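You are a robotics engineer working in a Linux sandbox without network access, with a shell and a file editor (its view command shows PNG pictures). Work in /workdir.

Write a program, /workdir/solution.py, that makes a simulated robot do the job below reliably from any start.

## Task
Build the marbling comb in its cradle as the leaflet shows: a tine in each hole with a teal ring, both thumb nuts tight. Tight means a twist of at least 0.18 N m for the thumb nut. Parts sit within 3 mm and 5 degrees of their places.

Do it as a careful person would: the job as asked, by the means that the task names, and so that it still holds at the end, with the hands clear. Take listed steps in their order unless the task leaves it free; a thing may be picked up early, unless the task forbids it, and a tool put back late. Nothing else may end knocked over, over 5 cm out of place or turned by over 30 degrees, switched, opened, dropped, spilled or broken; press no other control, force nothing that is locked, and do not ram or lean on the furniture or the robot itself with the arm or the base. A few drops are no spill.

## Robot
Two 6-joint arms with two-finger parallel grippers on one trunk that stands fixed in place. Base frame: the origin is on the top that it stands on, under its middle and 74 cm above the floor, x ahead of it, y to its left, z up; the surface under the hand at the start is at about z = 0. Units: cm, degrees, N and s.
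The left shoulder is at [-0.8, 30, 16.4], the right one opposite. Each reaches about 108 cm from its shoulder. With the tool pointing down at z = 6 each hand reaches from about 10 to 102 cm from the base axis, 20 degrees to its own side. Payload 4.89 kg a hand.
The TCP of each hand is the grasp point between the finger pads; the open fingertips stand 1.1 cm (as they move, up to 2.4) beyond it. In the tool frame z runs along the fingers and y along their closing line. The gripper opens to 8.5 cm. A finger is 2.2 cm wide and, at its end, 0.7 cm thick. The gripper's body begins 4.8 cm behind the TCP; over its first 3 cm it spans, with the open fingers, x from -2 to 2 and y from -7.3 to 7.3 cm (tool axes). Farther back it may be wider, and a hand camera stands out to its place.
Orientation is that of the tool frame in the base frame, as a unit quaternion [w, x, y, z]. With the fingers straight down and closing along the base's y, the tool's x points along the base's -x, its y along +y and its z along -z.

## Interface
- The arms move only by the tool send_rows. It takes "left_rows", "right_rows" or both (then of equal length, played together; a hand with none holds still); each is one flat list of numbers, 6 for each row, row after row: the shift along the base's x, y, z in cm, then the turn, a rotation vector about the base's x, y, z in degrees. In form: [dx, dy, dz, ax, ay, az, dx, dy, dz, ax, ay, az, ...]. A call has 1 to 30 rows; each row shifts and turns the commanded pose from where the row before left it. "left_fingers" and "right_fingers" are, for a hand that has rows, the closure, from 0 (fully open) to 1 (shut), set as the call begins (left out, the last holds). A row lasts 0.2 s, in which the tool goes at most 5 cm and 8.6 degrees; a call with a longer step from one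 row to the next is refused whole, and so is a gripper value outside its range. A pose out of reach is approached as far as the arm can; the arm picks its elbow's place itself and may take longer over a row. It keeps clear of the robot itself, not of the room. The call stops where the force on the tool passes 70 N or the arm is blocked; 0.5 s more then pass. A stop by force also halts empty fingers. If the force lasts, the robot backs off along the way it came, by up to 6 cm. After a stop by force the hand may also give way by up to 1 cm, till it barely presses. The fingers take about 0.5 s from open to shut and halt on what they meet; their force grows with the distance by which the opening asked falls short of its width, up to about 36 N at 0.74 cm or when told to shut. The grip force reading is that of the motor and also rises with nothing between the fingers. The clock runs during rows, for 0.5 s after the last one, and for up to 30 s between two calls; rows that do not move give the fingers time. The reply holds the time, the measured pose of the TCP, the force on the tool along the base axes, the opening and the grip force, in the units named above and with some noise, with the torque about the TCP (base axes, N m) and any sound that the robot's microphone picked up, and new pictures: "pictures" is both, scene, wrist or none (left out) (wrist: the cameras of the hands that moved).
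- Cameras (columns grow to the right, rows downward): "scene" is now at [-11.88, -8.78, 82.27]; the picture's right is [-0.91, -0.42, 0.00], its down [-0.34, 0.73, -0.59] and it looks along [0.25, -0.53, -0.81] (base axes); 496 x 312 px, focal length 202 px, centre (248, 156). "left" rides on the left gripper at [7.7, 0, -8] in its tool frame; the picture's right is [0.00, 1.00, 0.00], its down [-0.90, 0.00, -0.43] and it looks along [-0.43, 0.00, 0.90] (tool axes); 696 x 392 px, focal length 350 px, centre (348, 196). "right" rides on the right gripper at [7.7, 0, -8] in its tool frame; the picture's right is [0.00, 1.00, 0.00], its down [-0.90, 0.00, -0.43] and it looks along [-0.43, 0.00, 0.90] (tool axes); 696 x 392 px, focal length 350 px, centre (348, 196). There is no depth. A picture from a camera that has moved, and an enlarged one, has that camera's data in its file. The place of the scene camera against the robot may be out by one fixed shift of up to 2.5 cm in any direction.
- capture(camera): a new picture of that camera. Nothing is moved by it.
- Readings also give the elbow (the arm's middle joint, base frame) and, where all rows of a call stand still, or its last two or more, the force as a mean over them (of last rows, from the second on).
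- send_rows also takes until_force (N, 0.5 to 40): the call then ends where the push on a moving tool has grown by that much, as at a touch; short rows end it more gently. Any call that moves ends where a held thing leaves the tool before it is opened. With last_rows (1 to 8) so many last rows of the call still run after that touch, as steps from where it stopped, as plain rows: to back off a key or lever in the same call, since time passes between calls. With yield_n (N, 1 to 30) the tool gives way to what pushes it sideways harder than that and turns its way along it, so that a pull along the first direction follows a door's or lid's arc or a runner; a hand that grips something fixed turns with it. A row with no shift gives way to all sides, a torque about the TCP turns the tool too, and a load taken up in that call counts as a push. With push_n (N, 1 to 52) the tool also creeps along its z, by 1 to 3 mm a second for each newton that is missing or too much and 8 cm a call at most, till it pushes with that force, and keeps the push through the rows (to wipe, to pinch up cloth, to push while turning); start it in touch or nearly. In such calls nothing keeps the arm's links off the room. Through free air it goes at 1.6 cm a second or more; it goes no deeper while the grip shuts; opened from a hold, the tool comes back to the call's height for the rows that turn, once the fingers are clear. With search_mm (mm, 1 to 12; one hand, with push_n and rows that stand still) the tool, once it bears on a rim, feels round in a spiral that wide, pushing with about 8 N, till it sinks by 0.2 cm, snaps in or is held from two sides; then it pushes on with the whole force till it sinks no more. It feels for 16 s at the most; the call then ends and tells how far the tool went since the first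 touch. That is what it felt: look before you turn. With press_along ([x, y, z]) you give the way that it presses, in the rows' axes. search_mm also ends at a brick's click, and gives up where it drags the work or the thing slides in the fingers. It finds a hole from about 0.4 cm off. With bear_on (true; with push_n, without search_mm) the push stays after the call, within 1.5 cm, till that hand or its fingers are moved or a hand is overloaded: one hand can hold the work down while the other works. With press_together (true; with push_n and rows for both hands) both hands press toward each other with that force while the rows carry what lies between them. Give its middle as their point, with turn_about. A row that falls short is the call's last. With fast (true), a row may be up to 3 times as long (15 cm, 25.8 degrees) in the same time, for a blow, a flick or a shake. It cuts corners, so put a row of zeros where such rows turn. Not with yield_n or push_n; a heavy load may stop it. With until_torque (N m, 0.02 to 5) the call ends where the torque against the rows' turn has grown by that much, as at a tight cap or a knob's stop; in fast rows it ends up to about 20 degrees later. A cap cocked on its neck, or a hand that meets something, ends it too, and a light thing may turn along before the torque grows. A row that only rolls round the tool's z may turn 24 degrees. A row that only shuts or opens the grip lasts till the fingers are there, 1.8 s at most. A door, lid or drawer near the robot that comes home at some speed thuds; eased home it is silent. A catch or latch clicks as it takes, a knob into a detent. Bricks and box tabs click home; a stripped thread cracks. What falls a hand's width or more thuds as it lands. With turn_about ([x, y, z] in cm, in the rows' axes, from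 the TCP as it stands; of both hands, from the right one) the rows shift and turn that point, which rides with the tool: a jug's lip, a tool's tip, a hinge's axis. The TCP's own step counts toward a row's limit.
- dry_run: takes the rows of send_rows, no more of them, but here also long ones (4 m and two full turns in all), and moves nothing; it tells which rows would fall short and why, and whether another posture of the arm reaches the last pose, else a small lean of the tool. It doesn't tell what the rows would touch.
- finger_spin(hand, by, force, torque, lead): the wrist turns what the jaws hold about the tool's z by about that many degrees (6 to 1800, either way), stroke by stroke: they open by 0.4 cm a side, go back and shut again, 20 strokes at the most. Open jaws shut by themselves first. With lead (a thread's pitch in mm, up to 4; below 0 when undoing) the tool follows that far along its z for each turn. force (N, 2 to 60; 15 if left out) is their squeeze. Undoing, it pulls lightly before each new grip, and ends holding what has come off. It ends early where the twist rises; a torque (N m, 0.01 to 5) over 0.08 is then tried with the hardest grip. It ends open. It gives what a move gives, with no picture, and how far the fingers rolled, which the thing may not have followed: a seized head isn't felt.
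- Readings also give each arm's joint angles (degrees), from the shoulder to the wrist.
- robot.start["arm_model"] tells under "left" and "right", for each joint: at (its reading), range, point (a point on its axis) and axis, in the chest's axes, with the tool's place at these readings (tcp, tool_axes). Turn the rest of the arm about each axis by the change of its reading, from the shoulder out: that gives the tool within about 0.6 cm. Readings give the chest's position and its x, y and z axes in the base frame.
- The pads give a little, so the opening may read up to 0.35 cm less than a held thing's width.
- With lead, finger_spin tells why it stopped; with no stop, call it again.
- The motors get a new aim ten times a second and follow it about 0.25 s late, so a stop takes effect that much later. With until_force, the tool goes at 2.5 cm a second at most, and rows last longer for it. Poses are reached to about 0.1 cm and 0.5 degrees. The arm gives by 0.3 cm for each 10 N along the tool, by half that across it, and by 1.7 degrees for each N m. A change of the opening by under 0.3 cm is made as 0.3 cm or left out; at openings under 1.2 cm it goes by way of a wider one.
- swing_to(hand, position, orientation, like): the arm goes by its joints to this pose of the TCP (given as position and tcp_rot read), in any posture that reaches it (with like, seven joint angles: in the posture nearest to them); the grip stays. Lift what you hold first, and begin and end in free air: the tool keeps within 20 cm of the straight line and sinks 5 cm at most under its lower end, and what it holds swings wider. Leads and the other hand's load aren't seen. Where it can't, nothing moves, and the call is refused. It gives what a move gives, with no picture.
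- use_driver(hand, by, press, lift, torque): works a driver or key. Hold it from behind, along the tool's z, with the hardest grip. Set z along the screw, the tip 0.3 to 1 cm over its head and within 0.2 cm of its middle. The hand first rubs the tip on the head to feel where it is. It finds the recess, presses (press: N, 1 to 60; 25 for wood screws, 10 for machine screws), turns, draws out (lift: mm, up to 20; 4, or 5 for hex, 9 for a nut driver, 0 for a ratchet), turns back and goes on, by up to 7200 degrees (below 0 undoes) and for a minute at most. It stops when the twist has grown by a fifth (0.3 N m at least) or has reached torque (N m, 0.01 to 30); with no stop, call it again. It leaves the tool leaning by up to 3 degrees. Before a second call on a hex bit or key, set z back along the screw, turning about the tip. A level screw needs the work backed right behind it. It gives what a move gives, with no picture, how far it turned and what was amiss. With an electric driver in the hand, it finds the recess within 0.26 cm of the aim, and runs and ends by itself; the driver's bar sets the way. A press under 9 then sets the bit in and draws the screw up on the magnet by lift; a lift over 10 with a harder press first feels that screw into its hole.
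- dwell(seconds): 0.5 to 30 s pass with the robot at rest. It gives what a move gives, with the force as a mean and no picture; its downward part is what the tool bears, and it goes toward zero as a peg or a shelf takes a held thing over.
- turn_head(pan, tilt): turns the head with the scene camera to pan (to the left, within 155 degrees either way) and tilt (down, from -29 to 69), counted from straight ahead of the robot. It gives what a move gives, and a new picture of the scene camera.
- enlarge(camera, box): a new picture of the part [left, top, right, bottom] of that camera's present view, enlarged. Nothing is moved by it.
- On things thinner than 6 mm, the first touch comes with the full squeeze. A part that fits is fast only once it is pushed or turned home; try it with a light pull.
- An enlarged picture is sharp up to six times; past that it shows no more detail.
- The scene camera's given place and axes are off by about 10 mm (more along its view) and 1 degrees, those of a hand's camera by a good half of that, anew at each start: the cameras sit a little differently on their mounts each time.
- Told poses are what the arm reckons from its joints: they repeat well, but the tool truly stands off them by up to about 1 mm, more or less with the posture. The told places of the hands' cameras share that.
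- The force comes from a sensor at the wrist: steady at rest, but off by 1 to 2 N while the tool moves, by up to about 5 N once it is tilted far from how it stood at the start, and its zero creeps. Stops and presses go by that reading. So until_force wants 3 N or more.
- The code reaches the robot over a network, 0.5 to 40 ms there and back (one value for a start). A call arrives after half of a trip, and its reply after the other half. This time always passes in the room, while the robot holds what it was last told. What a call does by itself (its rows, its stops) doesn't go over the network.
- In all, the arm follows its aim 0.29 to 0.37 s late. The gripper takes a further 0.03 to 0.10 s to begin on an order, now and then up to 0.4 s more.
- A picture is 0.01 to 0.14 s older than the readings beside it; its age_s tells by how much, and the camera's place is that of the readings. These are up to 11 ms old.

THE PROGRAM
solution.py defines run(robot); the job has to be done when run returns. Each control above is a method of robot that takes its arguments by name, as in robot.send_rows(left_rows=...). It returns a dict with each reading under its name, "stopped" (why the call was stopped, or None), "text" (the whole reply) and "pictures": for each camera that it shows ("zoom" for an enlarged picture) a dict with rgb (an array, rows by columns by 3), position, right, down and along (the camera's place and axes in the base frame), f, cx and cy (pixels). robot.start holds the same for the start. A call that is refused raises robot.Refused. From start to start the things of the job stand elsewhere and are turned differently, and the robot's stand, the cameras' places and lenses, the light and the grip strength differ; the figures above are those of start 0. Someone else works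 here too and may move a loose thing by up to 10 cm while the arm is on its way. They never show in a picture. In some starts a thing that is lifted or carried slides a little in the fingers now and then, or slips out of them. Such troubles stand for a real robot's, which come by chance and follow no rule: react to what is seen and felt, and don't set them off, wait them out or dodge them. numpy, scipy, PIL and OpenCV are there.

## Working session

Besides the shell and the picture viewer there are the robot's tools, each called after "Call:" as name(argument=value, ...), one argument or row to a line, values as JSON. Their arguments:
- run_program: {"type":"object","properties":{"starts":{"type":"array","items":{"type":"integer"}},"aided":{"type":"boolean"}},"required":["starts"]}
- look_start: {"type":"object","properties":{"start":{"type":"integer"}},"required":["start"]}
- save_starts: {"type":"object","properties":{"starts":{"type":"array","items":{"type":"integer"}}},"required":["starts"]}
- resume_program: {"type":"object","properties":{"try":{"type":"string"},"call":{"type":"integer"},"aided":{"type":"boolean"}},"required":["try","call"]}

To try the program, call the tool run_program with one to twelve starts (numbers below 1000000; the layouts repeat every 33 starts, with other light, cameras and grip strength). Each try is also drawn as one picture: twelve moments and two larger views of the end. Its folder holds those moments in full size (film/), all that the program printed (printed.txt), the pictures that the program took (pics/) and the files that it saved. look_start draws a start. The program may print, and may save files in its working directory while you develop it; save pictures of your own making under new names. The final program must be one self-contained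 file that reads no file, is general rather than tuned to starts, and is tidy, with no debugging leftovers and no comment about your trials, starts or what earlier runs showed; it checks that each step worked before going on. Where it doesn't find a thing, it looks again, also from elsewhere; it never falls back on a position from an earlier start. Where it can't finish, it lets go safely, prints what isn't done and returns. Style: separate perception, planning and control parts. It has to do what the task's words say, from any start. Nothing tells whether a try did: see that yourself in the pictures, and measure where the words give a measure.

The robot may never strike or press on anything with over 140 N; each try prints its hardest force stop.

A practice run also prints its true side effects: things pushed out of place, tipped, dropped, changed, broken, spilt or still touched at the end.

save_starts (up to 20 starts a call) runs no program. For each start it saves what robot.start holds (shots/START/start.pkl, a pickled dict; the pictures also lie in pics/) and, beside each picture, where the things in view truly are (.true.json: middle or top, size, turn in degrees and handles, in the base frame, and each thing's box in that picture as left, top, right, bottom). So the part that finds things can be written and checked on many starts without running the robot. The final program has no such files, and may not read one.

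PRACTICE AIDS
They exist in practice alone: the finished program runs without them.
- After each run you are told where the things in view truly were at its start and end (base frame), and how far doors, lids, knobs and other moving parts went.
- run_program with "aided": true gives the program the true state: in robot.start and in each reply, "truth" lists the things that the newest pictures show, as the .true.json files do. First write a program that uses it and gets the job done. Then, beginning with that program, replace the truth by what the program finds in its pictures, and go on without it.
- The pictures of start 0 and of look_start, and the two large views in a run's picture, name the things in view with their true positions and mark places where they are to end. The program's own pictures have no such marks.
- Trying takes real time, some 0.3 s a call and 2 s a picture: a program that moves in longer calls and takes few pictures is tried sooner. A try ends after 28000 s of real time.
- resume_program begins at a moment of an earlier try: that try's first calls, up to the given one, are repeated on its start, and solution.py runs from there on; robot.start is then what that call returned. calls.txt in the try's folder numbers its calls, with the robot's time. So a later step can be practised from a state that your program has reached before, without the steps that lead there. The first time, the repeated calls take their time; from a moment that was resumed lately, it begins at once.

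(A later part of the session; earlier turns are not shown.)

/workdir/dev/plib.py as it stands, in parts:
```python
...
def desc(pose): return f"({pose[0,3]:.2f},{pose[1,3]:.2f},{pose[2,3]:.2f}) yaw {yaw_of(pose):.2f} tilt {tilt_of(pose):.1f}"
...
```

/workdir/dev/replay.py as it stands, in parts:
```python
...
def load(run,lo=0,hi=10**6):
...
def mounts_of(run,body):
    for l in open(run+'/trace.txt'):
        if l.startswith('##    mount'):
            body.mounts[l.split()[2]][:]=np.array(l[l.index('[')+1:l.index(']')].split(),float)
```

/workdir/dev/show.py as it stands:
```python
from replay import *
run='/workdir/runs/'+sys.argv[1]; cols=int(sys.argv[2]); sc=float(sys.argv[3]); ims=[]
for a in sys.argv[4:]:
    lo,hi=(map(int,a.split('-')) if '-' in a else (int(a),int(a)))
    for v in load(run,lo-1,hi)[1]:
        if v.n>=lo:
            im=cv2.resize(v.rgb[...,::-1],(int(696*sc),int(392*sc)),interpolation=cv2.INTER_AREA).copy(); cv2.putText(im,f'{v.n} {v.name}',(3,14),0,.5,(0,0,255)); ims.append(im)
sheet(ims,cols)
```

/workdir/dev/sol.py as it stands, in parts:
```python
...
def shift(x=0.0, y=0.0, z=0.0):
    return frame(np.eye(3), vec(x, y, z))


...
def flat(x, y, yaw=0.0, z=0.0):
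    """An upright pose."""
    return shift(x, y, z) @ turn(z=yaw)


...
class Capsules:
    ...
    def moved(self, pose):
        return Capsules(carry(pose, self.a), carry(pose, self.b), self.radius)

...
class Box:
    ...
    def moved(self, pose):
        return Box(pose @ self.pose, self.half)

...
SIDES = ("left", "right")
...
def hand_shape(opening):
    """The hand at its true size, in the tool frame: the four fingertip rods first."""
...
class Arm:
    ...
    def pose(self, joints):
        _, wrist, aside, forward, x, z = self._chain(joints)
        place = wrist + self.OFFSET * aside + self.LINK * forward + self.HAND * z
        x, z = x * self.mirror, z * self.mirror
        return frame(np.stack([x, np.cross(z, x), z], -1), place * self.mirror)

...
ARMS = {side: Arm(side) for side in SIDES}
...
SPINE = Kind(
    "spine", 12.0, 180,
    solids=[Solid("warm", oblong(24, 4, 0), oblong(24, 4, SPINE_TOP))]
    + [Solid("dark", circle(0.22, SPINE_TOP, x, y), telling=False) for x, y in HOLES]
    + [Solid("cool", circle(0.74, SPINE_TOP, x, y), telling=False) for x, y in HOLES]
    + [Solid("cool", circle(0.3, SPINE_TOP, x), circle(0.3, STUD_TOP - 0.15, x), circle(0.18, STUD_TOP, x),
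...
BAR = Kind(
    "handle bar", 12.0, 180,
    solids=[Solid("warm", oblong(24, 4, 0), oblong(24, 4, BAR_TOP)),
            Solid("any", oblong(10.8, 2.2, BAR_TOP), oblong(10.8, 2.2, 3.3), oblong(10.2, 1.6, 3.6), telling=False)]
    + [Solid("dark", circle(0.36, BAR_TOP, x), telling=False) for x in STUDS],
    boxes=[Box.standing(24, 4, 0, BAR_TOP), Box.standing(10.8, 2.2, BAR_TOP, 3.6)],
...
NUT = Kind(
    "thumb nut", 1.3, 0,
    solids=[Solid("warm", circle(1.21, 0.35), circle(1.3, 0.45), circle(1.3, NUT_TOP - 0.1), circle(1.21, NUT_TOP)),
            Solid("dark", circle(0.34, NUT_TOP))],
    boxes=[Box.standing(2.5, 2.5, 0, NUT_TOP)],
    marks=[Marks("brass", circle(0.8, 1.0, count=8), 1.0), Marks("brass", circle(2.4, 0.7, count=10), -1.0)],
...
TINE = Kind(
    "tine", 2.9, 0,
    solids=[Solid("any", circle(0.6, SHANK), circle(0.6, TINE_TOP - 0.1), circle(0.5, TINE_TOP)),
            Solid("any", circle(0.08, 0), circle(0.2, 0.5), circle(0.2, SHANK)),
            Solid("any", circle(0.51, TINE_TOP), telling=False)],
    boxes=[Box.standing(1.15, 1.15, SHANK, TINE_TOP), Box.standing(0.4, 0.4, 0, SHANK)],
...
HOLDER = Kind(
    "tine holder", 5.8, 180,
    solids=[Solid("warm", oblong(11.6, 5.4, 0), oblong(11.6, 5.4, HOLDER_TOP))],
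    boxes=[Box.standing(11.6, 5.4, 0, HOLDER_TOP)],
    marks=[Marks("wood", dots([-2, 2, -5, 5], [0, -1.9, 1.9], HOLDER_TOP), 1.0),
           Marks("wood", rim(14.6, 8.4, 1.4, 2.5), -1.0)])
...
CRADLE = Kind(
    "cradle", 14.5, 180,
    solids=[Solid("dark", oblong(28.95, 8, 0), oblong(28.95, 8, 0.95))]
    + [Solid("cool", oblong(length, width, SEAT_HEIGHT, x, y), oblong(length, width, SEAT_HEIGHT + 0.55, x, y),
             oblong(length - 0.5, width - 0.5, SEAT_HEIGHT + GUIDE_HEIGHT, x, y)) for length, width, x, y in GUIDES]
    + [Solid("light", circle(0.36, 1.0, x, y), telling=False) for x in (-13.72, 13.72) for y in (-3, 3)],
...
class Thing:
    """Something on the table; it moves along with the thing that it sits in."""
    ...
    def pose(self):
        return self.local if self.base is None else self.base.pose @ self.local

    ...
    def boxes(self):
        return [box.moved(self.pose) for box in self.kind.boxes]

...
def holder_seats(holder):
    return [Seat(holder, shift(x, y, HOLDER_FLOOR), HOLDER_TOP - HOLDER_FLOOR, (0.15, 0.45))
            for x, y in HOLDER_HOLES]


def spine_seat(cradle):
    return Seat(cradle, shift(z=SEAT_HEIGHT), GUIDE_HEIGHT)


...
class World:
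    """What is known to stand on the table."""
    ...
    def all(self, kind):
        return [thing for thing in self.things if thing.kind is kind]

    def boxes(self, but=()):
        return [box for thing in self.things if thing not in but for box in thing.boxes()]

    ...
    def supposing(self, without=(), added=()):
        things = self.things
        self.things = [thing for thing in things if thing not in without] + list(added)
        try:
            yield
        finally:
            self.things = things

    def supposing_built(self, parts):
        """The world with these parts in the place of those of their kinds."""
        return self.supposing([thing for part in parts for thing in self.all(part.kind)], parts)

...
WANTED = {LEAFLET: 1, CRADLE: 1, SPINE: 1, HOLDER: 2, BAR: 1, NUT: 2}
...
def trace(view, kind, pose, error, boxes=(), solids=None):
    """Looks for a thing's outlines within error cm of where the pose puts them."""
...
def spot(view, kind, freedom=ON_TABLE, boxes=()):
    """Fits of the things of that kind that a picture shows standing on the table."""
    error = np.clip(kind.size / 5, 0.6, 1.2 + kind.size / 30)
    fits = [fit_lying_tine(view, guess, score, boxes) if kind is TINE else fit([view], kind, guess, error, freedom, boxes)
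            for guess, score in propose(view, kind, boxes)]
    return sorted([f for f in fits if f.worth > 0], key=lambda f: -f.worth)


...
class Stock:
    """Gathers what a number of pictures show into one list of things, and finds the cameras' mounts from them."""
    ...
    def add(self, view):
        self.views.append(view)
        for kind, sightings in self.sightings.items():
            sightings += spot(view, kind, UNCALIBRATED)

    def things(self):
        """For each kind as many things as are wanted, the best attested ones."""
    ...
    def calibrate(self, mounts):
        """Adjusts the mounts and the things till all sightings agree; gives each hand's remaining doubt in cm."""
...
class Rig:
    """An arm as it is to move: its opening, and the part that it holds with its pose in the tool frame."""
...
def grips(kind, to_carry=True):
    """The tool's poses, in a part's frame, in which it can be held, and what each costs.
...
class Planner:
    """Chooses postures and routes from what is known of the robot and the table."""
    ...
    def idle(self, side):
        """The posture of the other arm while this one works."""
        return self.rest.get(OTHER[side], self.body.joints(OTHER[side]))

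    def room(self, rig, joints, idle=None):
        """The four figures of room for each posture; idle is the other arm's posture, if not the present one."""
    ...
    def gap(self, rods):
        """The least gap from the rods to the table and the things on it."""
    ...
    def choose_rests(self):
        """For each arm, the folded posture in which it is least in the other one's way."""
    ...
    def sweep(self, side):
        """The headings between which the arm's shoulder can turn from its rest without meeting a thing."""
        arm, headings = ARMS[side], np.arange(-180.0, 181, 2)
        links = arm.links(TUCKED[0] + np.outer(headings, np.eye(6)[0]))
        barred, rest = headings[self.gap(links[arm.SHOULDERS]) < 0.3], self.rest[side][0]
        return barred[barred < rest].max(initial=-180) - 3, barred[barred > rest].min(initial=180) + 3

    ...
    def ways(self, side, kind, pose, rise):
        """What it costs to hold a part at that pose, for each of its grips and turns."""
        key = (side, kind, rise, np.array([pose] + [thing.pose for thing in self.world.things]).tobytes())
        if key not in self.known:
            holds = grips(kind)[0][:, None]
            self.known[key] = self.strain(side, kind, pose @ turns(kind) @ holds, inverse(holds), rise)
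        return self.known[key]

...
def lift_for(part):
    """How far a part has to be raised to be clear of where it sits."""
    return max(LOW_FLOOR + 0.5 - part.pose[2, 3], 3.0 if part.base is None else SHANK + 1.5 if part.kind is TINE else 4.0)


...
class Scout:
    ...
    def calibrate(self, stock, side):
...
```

View /workdir/pics/m.png

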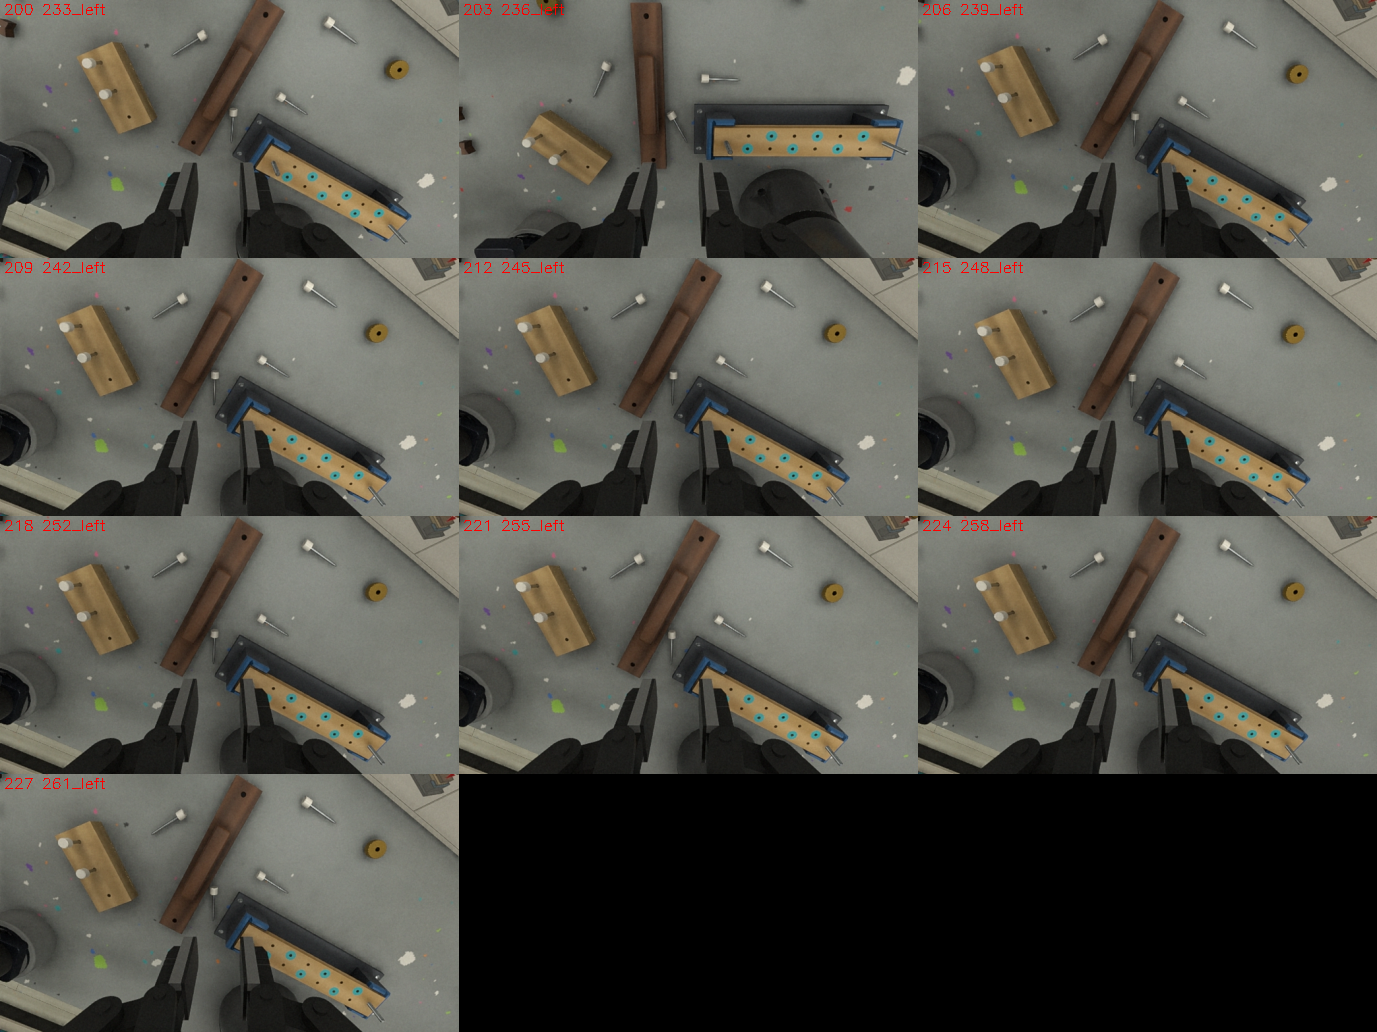

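```bash
cd /workdir/runs; echo 42; awk '/^2(1[0-9]|2[0-9]|3[0-9]|4[0-6]) /{p=1} /^247 /{p=0} p' 035_start42/trace.txt | grep -v "dry_run\|capture\|enlarge" | tail -32 | cut -c1-200; echo 33;  tail -22 035_start33/trace.txt | cut -c1-200
```

```text
42
##    tine? 0.73 0.99 0.16
216 217.5 send_rows r n5 d[2.24 0.69 -3.32 0.28 -0.08 -0.02]  p[10.66 -82.39 11.04] F[-0.2 2.3 0.8] T[-0.29 0.14 -0.21] o2.4 g0.0 
##    refit tine holder 0.92 0.95 [ 0.    0.02 -0.   -0.   -0.   -0.07]
##    base 0.95 0.95 [ 0.05  0.03 -0.04  0.12 -0.14  0.11]
##    tine? 0.89 0.99 0.09
218 220.3 send_rows r n6 d[2.63 0.98 -4.12 -0.03 0.2 -0.16] {'until_force': 7} p[13.27 -81.39 6.94] F[0.0 2.4 1.1] T[-0.29 0.16 -0.2] o2.4 g0.1 
219 221.1 send_rows r n1 d[0.02 -0.02 -0.02 0.12 -0.18 0.36]  p[13.27 -81.39 6.95] F[-0.3 2.4 1.2] T[-0.29 0.12 -0.19] o2.4 g0.0 
220 222.1 send_rows r n1 d[0.0 0.0 0.0 0.0 0.0 0.0] {'right_fingers': 1.0} p[13.31 -81.49 6.95] F[-0.6 2.7 1.9] T[-0.34 0.15 -0.21] o1.2 g32.8 
221 224.3 send_rows r n8 d[0.0 0.0 7.1 0.0 0.0 0.0]  p[13.33 -81.42 14.08] F[-0.5 2.4 0.6] T[-0.27 0.06 -0.23] o1.2 g33.4 
##    held 0.98 0.89 [-0.02 -0.02  0.   -0.79 -0.09  0.53]
225 229.4 send_rows r n21 d[19.25 50.51 -9.3 41.99 96.21 -32.96]  p[32.56 -30.94 4.78] F[-1.9 -1.3 0.0] T[0.17 -0.15 -0.25] o1.16 g33.1 
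##    held 0.96 0.88 [-0.05 -0.02  0.01  0.13 -0.6  -0.07]
228 230.6 send_rows r n2 d[0.03 0.03 -0.72 0.36 0.19 -0.42]  p[32.68 -30.89 4.03] F[-1.8 -1.3 0.9] T[0.06 -0.19 -0.23] o1.16 g33.3 
229 231.4 send_rows r n1 d[-0.09 -0.02 0.03 0.04 -0.03 0.08]  p[32.5 -30.89 4.13] F[-1.9 -0.9 0.4] T[0.09 -0.18 -0.24] o1.16 g33.2 
230 232.2 send_rows r n1 d[0.09 -0.02 -0.07 0.04 -0.03 0.08]  p[32.57 -31.01 3.99] F[-2.0 -1.4 0.7] T[0.1 -0.19 -0.28] o1.16 g33.0 
##    held 0.95 0.88 [ 0.06  0.01 -0.03  0.02  0.15 -0.01]
233 233.2 send_rows r n1 d[0.02 0.09 0.02 -0.09 -0.11 0.06]  p[32.6 -30.85 4.0] F[-1.5 -1.4 0.3] T[0.13 -0.13 -0.22] o1.16 g32.5 
234 234.0 send_rows r n1 d[-0.01 -0.07 0.01 -0.09 -0.11 0.06]  p[32.65 -30.94 4.0] F[-2.1 -0.8 -0.1] T[0.11 -0.17 -0.23] o1.16 g32.9 
235 234.8 send_rows r n1 d[-0.06 0.02 0.01 0.02 0.58 -0.55]  p[32.53 -30.92 4.06] F[-1.7 -1.1 0.0] T[0.14 -0.13 -0.21] o1.16 g33.3 
236 236.2 send_rows r n8 d[0.06 -0.0 -1.35 -0.12 -0.27 0.18] {'until_force': 4.0} p[32.59 -30.9 3.4] F[-1.9 -1.3 1.2] T[0.11 -0.2 -0.26] o1.16 g32.9 TOUCH
##    lowered 0.0 0.0 0.69 [-1.9 -1.3  1.2]
237 237.4 send_rows r n3 d[0.0 0.0 1.5 0.0 0.0 0.0]  p[32.6 -30.88 4.9] F[-2.0 -1.0 -0.4] T[0.17 -0.12 -0.26] o1.16 g32.7 
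238 238.4 send_rows r n2 d[0.07 -0.18 -0.89 0.28 -0.08 0.2]  p[32.71 -31.07 4.05] F[-2.0 -0.5 0.5] T[0.02 -0.19 -0.22] o1.16 g33.2 
239 239.2 send_rows r n1 d[-0.04 0.01 -0.04 -0.43 0.14 0.3]  p[32.66 -31.09 3.95] F[-1.6 -0.5 0.4] T[0.04 -0.15 -0.15] o1.16 g33.3 
240 240.1 send_rows r n1 d[0.01 0.03 0.06 0.24 -0.06 -0.24]  p[32.65 -31.1 4.07] F[-1.6 -0.8 0.3] T[0.07 -0.14 -0.18] o1.16 g32.5 
##    held 0.95 0.88 [ 0.03 -0.01 -0.02  0.06  0.   -0.04]
243 241.0 send_rows r n1 d[0.02 0.03 -0.09 0.38 -0.03 -0.32]  p[32.71 -31.04 3.94] F[-1.7 -1.3 0.1] T[0.15 -0.15 -0.23] o1.16 g32.8 
244 241.8 send_rows r n1 d[-0.04 -0.03 0.04 -0.42 0.14 0.24]  p[32.66 -31.09 3.95] F[-1.5 -1.2 0.2] T[0.13 -0.13 -0.19] o1.16 g32.8 
245 243.1 send_rows r n7 d[0.01 0.02 -1.27 -0.07 -0.18 0.13] {'until_force': 4.0} p[32.68 -31.09 3.39] F[-1.8 -1.3 0.5] T[0.08 -0.17 -0.23] o1.16 g32.7 TOUCH
##    lowered 0.16 0.0 0.71 [-1.8 -1.3  0.5]
246 244.3 send_rows r n3 d[0.0 0.0 1.5 0.0 0.0 0.0]  p[32.61 -31.01 4.83] F[-2.1 -1.1 -0.4] T[0.18 -0.15 -0.27] o1.16 g32.6 
## Trying again, as the tine does not go into its place.
33
##    base 1.0 0.34 [ 0.09  0.02 -0.04  0.05  0.09  0.14]
##    seated 0.93 1.0 [ 0.    0.01  0.02 -0.06 -0.02  0.  ] [0.   0.01 0.02]
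391 544.0 dry_run
392 544.0 dry_run
393 547.6 send_rows l n12 d[16.88 -4.27 -11.03 -18.63 28.1 57.84]  p[39.35 -39.8 9.47] F[-0.6 0.7 3.6] T[0.22 -0.26 0.05] o3.84 g0.1 
## 548 carry thumb nut left 3.1 [ 35.8 -46.    0. ] [ 20.4 -56.4   9. ]
394 547.6 capture
##    refit thumb nut 0.0 0.94 [0. 0. 0. 0. 0. 0.]
395 547.6 dry_run
396 550.7 send_rows l n9 d[-3.6 9.78 13.17 31.27 -8.81 28.52]  p[35.74 -30.07 22.62] F[0.7 0.3 0.6] T[-0.01 0.05 -0.03] o3.84 g0.0 
397 550.7 capture
398 550.7 dry_run
399 553.4 send_rows l n7 d[-6.68 -2.21 0.02 0.22 -0.4 29.94]  p[29.11 -32.18 22.64] F[0.8 0.9 0.5] T[-0.11 0.09 -0.04] o3.84 g0.0 
400 553.4 capture
## Trying again, as the thumb nut is not where it was.
## A step failed, as no hand can carry the thumb nut.
## A step failed, as no hand can carry the thumb nut.
## A step failed, as no hand can carry the thumb nut.
401 553.4 dry_run
402 566.0 send_rows l n18 d[14.94 60.78 14.03 4.77 8.61 59.79]  p[43.99 28.59 36.69] F[1.0 0.2 0.4] T[-0.02 0.12 0.01] o3.84 g0.1 
## Not done: start the nuts, tighten the nuts.
## END 566.0 cpu 69
```

```bash
cd /workdir/runs; echo 49; grep "^##" 035_start49/trace.txt | grep -v "held\|base\|tine?\|mount" | cut -c1-260
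```

```text
49
## 79 carry handle bar right 2.3 [ 42.2 -81.5   0. ] [ 36. -36.   0.]
##    refit handle bar 0.98 0.79 [-0.16 -0.22  0.    0.    0.   -0.3 ]
##    refit handle bar 0.99 0.79 [-0.01  0.    0.    0.   -0.   -0.03]
##    no way True [ -16.  -15.  149.  133.   89. -121.]
##    lowered 0.0 0.0 -0.06 [ 0.  -0.9  1.5]
##    refit handle bar 0.49 0.82 [ 0.07  0.15  0.   -0.    0.    0.18]
##    lies False
##    refit handle bar 0.97 0.96 [-0.06  0.5   0.    0.   -0.    0.19]
##    lies [-0.06  0.5   0.    0.   -0.    0.19]
## 120 carry tine right 6.5 [ 13.  -72.3   0.4] [ 28.  -33.3   0.1]
##    refit tine holder 0.99 0.96 [-0.05 -0.05 -0.   -0.   -0.   -0.15]
##    refit tine holder 0.99 0.95 [ 0.03 -0.01 -0.   -0.    0.    0.05]
##    lowered 0.0 0.0 -0.01 [ 0.4 -0.4 -1.9]
##    lies [ 0.44  0.03 -0.    0.    0.    6.  ]
## 159 carry tine right 8.0 [ 13.2 -68.4   0.4] [17.4 -9.4  0.1]
##    refit tine holder 1.0 0.92 [-0.1   0.02 -0.    0.   -0.    0.01]
##    refit tine holder 1.0 0.92 [ 0.   -0.03 -0.   -0.   -0.   -0.02]
##    lowered 0.0 0.0 -0.01 [-0.1  2.2  2.1]
##    lies [-0.19 -0.22  0.   -0.   -0.    3.  ]
## 193 carry tine right 6.6 [ 13.3 -64.4   0.4] [21.4 -7.4  0.1]
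##    refit tine holder 1.0 0.98 [ 0.04  0.03  0.   -0.    0.   -0.06]
##    refit tine holder 0.99 0.98 [ 0.01  0.02 -0.   -0.   -0.    0.  ]
##    lowered 0.0 0.0 -0.03 [-0.3  0.9  1.5]
##    lies [-0.25 -0.06 -0.   -0.   -0.    3.  ]
## A step failed, as no hand can carry the tine.
## A step failed, as no hand can carry the tine.
## A step failed, as no hand can carry the tine.
## Not done: fetch the far parts, seat the spine, set the tines, lay the handle bar, start the nuts, tighten the nuts.
## END 231.3 cpu 33
```

```bash
cd /workdir/runs; grep "^##" 035_start33/trace.txt | grep "carry\|Try\|lies" | cut -c1-160; cd ../dev; cat > t39.py <<'E'
from replay import *
run='/workdir/runs/'+sys.argv[1]
n=[int(l.split()[0]) for l in open(run+'/trace.txt').read().split('## ')[0].split('\n') if l[:1].isdigit()][-1]
last=0
for l in open(run+'/trace.txt'):
    if l[:1].isdigit(): k=int(l.split()[0])
    if l.startswith('##    mount'): last=k
body,views,_=load(run,0,last); st=Stock()
for v in views:
    st.add(v); th=st.things(); print(v.n,v.side,len(th),[(round(t.pose[0,3],1),round(t.pose[1,3],1),len(st.evidence[t])) for t in th if t.kind is NUT],[(round(f.pose[0,3],1),round(f.pose[1,3],1),round(f.shown,2),round(f.worth,2)) for f in st.sightings[NUT] if f.traces[0].view is v])
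st.calibrate(body.mounts); pickle.dump([(t.kind.name,t.pose) for t in th],open(run+'/things.pkl','wb'))
E
python3 t39.py 035_start33 | sed 's/np.float64//g'
```

```text
## 106 carry handle bar right 4.1 [ 21.5 -65.6   0. ] [ 30. -46.   0.]
## Trying again, as the handle bar is not where it was.
## 116 carry tine right 6.8 [ 34.5 -83.9   0.4] [ 29.4 -40.6   0.1]
##    lies [ 0.12 -0.09 -0.   -0.    0.    3.  ]
## 162 carry spine left 4.3 [ 26.2 -26.3   0. ] [ 20.5 -46.    4.8]
## 200 carry tine left 0.9 [ 17.7 -12.9   0.4] [ 19.6 -38.5   1.4]
## 237 carry tine left 0.8 [20.1 -9.7  0.4] [ 21.4 -41.5   1.4]
## 273 carry tine left 1.3 [22.5 -6.5  0.4] [ 21.4 -47.5   1.4]
## 313 carry tine left 3.5 [ 29.5 -40.7   0.1] [ 19.6 -44.5   1.4]
## 362 carry tine right 5.1 [ 33.2 -76.    0.4] [ 21.4 -53.5   1.4]
## 394 carry tine right 6.7 [ 33.9 -80.    0.4] [ 19.6 -50.5   1.4]
## 436 carry handle bar right 9.3 [ 30.5 -69.6  -0. ] [ 32. -22.   0.]
##    lies [-0.02  0.09  0.   -0.   -0.   -0.18]
## 483 carry handle bar left 3.1 [ 32.  -21.9   0. ] [ 20.5 -46.    7.2]
## 516 carry thumb nut left 0.6 [ 35.7 -46.    0. ] [ 20.5 -35.6   9. ]
## 548 carry thumb nut left 3.1 [ 35.8 -46.    0. ] [ 20.4 -56.4   9. ]
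## Trying again, as the thumb nut is not where it was.
## A step failed, as no hand can carry the thumb nut.
## A step failed, as no hand can carry the thumb nut.
## A step failed, as no hand can carry the thumb nut.
1 left 0 [] []
2 right 3 [((35.6), (-46.6), 1)] [((35.6), (-46.6), (0.95), (0.23)), ((58.1), (-27.9), (0.8), (0.08))]
5 right 5 [((35.6), (-46.6), 1)] []
8 left 5 [((35.6), (-46.6), 1)] []
11 right 6 [((35.6), (-46.6), 2)] [((36.1), (-46.3), (0.9), (0.12))]
14 left 6 [((35.6), (-46.6), 2)] []
17 right 6 [((35.3), (-45.6), 3)] [((35.3), (-45.6), (1.0), (0.28))]
20 left 8 [((35.3), (-45.6), 4), ((36.2), (-47.3), 1)] [((36.2), (-47.3), (1.0), (0.26))]
28 left 8 [((35.3), (-45.6), 4), ((36.2), (-47.3), 1)] []
31 left 8 [((35.3), (-45.6), 5), ((36.2), (-47.3), 1)] [((36.3), (-45.9), (1.0), (0.28))]
34 left 8 [((35.3), (-45.6), 5), ((36.2), (-47.3), 1)] []
40 right 8 [((35.3), (-45.6), 6), ((36.2), (-47.3), 1)] [((35.3), (-46.1), (1.0), (0.28))]
43 right 8 [((35.3), (-45.6), 6), ((36.2), (-47.3), 1)] []
```

```bash
cd /workdir/dev; python3 t39.py 035_start49 >/dev/null; cat > t40.py <<'E'
from replay import *
class B:
    def __init__(s): s.q=dict(left=np.array([0,-15,100,85,90,0.]),right=np.array([-40,-15,100,85,90,0.]))
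    def joints(s,side): return s.q[side]
    def opening(s,side): return 4.
    def pose(s,side): return ARMS[side].pose(s.q[side])
K={k.name:k for k in WANTED}
w=World(); w.things=[Thing(K[n],p) for n,p in pickle.load(open('/workdir/runs/035_start49/things.pkl','rb'))]
for t in w.things: print(t.kind.name,desc(t.pose))
b=B(); p=Planner(b,w)
h=max(w.all(HOLDER),key=lambda h:h.pose[1,3]); w.things+=[Thing(TINE,s.local,h) for s in holder_seats(h)]
p.choose_rests(); b.q=dict(p.rest); print(p.rest)
w.all(BAR)[0].local=flat(35.9,-35.5,-75)
cr=w.all(CRADLE)[0]; S=Thing(SPINE,spine_seat(cr).local,cr)
def rep():
    for t in w.all(TINE):
        with w.supposing_built([S]):
            with w.supposing(without=[t]):
                print(desc(t.pose),[round(float((p.ways(side,TINE,t.pose,lift_for(t)).min(1)+grips(TINE)[1]).min()),1) for side in SIDES])
    print()
rep()
for x,y,a in ((18.8,-12,-61),(22.8,-9.9,-61)):
    w.things.append(Thing(TINE,flat(x,y,a)@shift(x=-2.4)@TINE.rest)); rep()
E
python3 t40.py; python3 show.py 035_start49 2 1 150-158
```

```text
leaflet (54.18,-46.85,0.00) yaw -89.60 tilt 0.0
cradle (20.56,-40.95,0.00) yaw 90.21 tilt 0.0
spine (20.25,-20.47,0.00) yaw 9.68 tilt 0.0
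tine holder (29.19,-8.02,0.00) yaw 121.81 tilt 0.0
tine holder (13.09,-68.35,0.00) yaw 87.85 tilt 0.0
handle bar (42.37,-81.34,0.00) yaw 70.41 tilt 0.0
thumb nut (30.86,-44.06,0.00) yaw 0.00 tilt 0.0
thumb nut (28.44,-61.20,0.00) yaw 0.00 tilt 0.0
{'left': array([  0., -15., 100.,  85.,  90.,   0.]), 'right': array([120., -15., 100.,  85.,  90.,   0.])}
(31.30,-11.42,0.40) yaw 121.81 tilt 0.0 [0.0, 0.0]
(29.19,-8.02,0.40) yaw 121.81 tilt 0.0 [0.0, 0.0]
(27.08,-4.62,0.40) yaw 121.81 tilt 0.0 [0.0, 0.0]

(31.30,-11.42,0.40) yaw 121.81 tilt 0.0 [0.0, 0.0]
(29.19,-8.02,0.40) yaw 121.81 tilt 0.0 [0.0, 0.0]
(27.08,-4.62,0.40) yaw 121.81 tilt 0.0 [0.0, 0.0]
(20.19,-14.51,0.06) yaw 119.00 tilt 83.5 [inf, 2.8]

(31.30,-11.42,0.40) yaw 121.81 tilt 0.0 [0.0, 0.0]
(29.19,-8.02,0.40) yaw 121.81 tilt 0.0 [0.0, 0.0]
(27.08,-4.62,0.40) yaw 121.81 tilt 0.0 [0.0, 0.0]
(20.19,-14.51,0.06) yaw 119.00 tilt 83.5 [inf, 2.8]
(24.19,-12.41,0.06) yaw 119.00 tilt 83.5 [inf, 2.8]
```

View /workdir/pics/m.png

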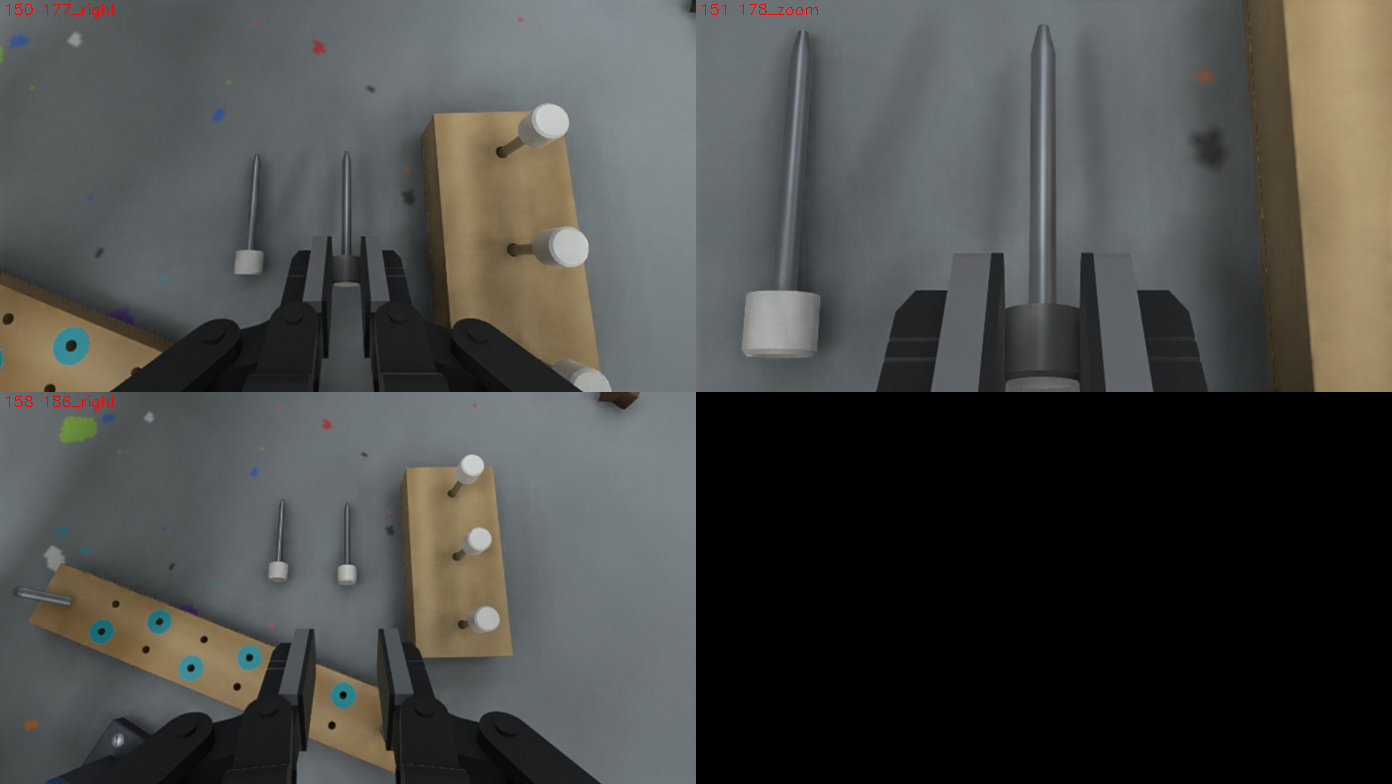

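```bash
cd /workdir/dev; n=$(grep -B3 "lies \[ 0.44" ../runs/035_start49/trace.txt | grep capture | tail -1 | cut -d' ' -f1); echo $n; cat >> t40.py <<E
body,views,_=load('/workdir/runs/035_start49',$n,$n); mounts_of('/workdir/runs/035_start49',body)
f=[f for f in spot(views[0],TINE,boxes=w.boxes())][0]; print(desc(f.pose))
w.things.append(Thing(TINE,f.pose)); rep()
t=w.things[-1]
with w.supposing_built([S]):
  with w.supposing(without=[t]):
    for side in SIDES:
      G=grips(TINE)[0][-3:]; T=(t.pose@G)
      j=ARMS[side].joints(T); print(side,p.sweep(side),j.round(0)); print(p.room(Rig(side,2.4),j,p.idle(side)))
E
python3 t40.py | tail -24; python3 show.py 035_start49 2 1 $n
```

```text
97
(27.08,-4.62,0.40) yaw 121.81 tilt 0.0 [0.0, 0.0]
(20.19,-14.51,0.06) yaw 119.00 tilt 83.5 [inf, 2.8]
(24.19,-12.41,0.06) yaw 119.00 tilt 83.5 [inf, 2.8]

(28.44,-33.24,0.06) yaw 96.00 tilt 83.5
(31.30,-11.42,0.40) yaw 121.81 tilt 0.0 [0.0, 0.0]
(29.19,-8.02,0.40) yaw 121.81 tilt 0.0 [0.0, 0.0]
(27.08,-4.62,0.40) yaw 121.81 tilt 0.0 [0.0, 0.0]
(20.19,-14.51,0.06) yaw 119.00 tilt 83.5 [inf, 2.8]
(24.19,-12.41,0.06) yaw 119.00 tilt 83.5 [inf, 2.8]
(28.44,-33.24,0.06) yaw 96.00 tilt 83.5 [2.6, 2.6]

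left (np.float64(-183.0), np.float64(183.0)) [[ 53.  50. 112. 218.  64. 163.]
 [ 54.  44. 112. 201.  68. 160.]
 [ 56.  40. 108. 184.  73. 158.]]
[[ 7.04  -1.278  6.    -6.752]
 [ 9.2    0.271  6.    -6.729]
 [10.541  0.277  6.    -6.723]]
right (np.float64(-41.0), np.float64(183.0)) [[ 42.  19. 134. 108. 134. -35.]
 [ 39.  12. 139. 118. 130. -45.]
 [ 34.   6. 143. 128. 124. -55.]]
[[ 4.017  0.248  6.    -6.752]
 [ 5.101  0.271  6.    -6.729]
 [ 6.5    0.277  6.    -6.723]]
```

View /workdir/pics/m.png

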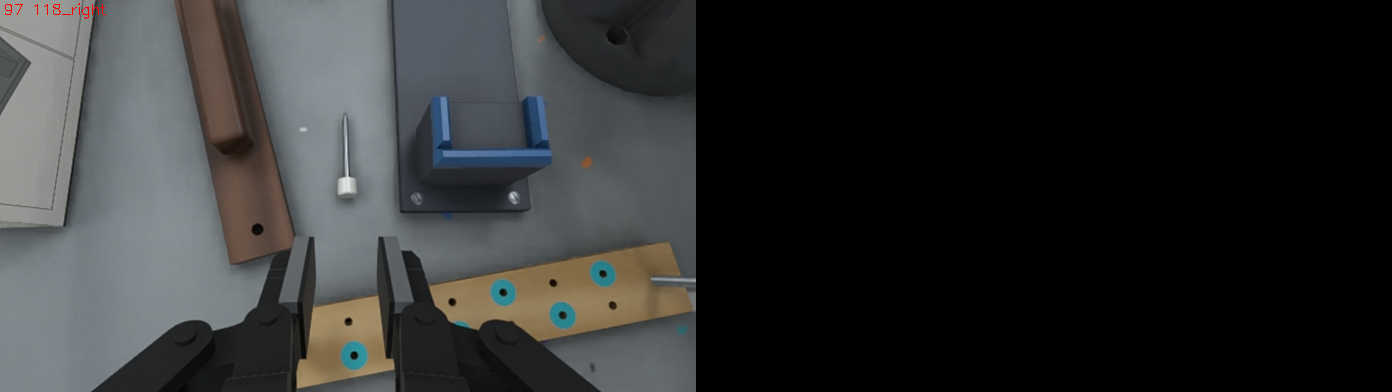

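```bash
cd /workdir/dev; sed -i 's/for x,y,a in ((18.8,-12,-61),(22.8,-9.9,-61)):/for x,y,a in ((18.8,-12,119),(22.8,-9.9,119)):/; s/^t=w.things\[-1\]/t=w.things[-2]/' t40.py; cat >> t40.py <<'E'
with w.supposing(without=[t]):
    G=grips(TINE)[0][-3:]; T=(t.pose@G); j=ARMS['right'].joints(T); print(p.room(Rig('right',2.4),j,p.idle('right')))
    H=hand_shape(2.4).moved(T); print(np.array([p.gap(H[k:k+1]) for k in range(len(H.radius))]).T)
E
python3 t40.py | tail -32
```

```text
(31.30,-11.42,0.40) yaw 121.81 tilt 0.0 [0.0, 0.0]
(29.19,-8.02,0.40) yaw 121.81 tilt 0.0 [0.0, 0.0]
(27.08,-4.62,0.40) yaw 121.81 tilt 0.0 [0.0, 0.0]
(17.41,-9.49,0.06) yaw -61.00 tilt 83.5 [2.6, 6.5]
(21.41,-7.39,0.06) yaw -61.00 tilt 83.5 [2.6, 2.6]

(28.44,-33.24,0.06) yaw 96.00 tilt 83.5
(31.30,-11.42,0.40) yaw 121.81 tilt 0.0 [0.0, 0.0]
(29.19,-8.02,0.40) yaw 121.81 tilt 0.0 [0.0, 0.0]
(27.08,-4.62,0.40) yaw 121.81 tilt 0.0 [0.0, 0.0]
(17.41,-9.49,0.06) yaw -61.00 tilt 83.5 [2.6, 6.5]
(21.41,-7.39,0.06) yaw -61.00 tilt 83.5 [2.6, 2.6]
(28.44,-33.24,0.06) yaw 96.00 tilt 83.5 [2.6, 2.6]

left (np.float64(-183.0), np.float64(183.0)) [[59. 59. 54. 53. 92. -1.]
 [59. 51. 65. 66. 92. -1.]
 [59. 44. 75. 80. 91. -2.]]
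[[ 7.979  0.013  6.    -6.752]
 [ 8.693  0.271  6.    -6.729]
 [ 9.078  0.277  6.    -6.723]]
right (np.float64(-41.0), np.float64(183.0)) [[ -6.   9. 151. 116.  45.  36.]
 [ -1.   3. 152. 125.  49.  48.]
 [  5.  -2. 153. 133.  54.  60.]]
[[ 3.704  0.013  6.    -6.752]
 [ 4.662  0.271  6.    -6.729]
 [ 4.321  0.277  6.    -6.723]]
[[ 3.704 -2.213  6.    -6.752]
 [ 4.662 -0.814  6.    -6.729]
 [ 4.321  0.277  6.    -6.723]]
[[ 0.248  1.506  0.248  1.506  1.331  0.904  0.508  0.013 -0.267 -2.213  6.   ]
 [ 0.271  1.381  0.271  1.381  1.563  1.759  0.683  0.53   1.313 -0.814  6.   ]
 [ 0.277  1.205  0.277  1.205  1.59   2.556  0.776  0.346  1.261  0.657  6.   ]]
```

```bash
cd /workdir/dev; cat >> t40.py <<'E'
print('-----')
w.things=[x for x in w.things if not(x.kind is TINE and x.base is None and x.pose[1,3]>-20)]
body,views,_=load('/workdir/runs/035_start49',158,158); mounts_of('/workdir/runs/035_start49',body)
for f in spot(views[0],TINE,boxes=w.boxes()): w.things.append(Thing(TINE,f.pose))
rep()
for t in w.things[-2:]:
  with w.supposing_built([S]), w.supposing(without=[t]):
    G=grips(TINE)[0][-3:]; T=(t.pose@G); H=hand_shape(2.4).moved(T); print(np.array([p.gap(H[k:k+1]) for k in range(len(H.radius))]).T)
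E
python3 t40.py | sed -n '/-----/,$p'
```

```text
-----
(31.30,-11.42,0.40) yaw 121.81 tilt 0.0 [0.0, 0.0]
(29.19,-8.02,0.40) yaw 121.81 tilt 0.0 [0.0, 0.0]
(27.08,-4.62,0.40) yaw 121.81 tilt 0.0 [0.0, 0.0]
(28.44,-33.24,0.06) yaw 96.00 tilt 83.5 [2.6, 2.6]
(21.12,-7.50,0.06) yaw -57.00 tilt 83.5 [inf, inf]
(17.64,-9.31,0.06) yaw -62.99 tilt 83.5 [2.6, inf]
(12.36,-18.92,0.06) yaw -162.00 tilt 83.5 [3.0, inf]

[[ 0.248  1.506  0.248  1.506  1.331  2.153  1.331  2.153  3.012 -0.382  6.   ]
 [ 0.271  1.381  0.271  1.381  1.624  2.872  1.53   2.872  4.078  1.765  6.   ]
 [ 0.277  1.205  0.277  1.205  1.836  3.451  1.569  3.085  4.6    3.633  6.   ]]
[[0.248 1.506 0.248 1.506 1.331 2.153 1.331 2.153 4.132 1.797 6.   ]
 [0.271 1.381 0.271 1.381 1.624 2.872 1.624 2.872 5.432 3.396 6.   ]
 [0.277 1.205 0.277 1.205 1.836 3.451 1.836 3.451 6.    4.731 6.   ]]
```

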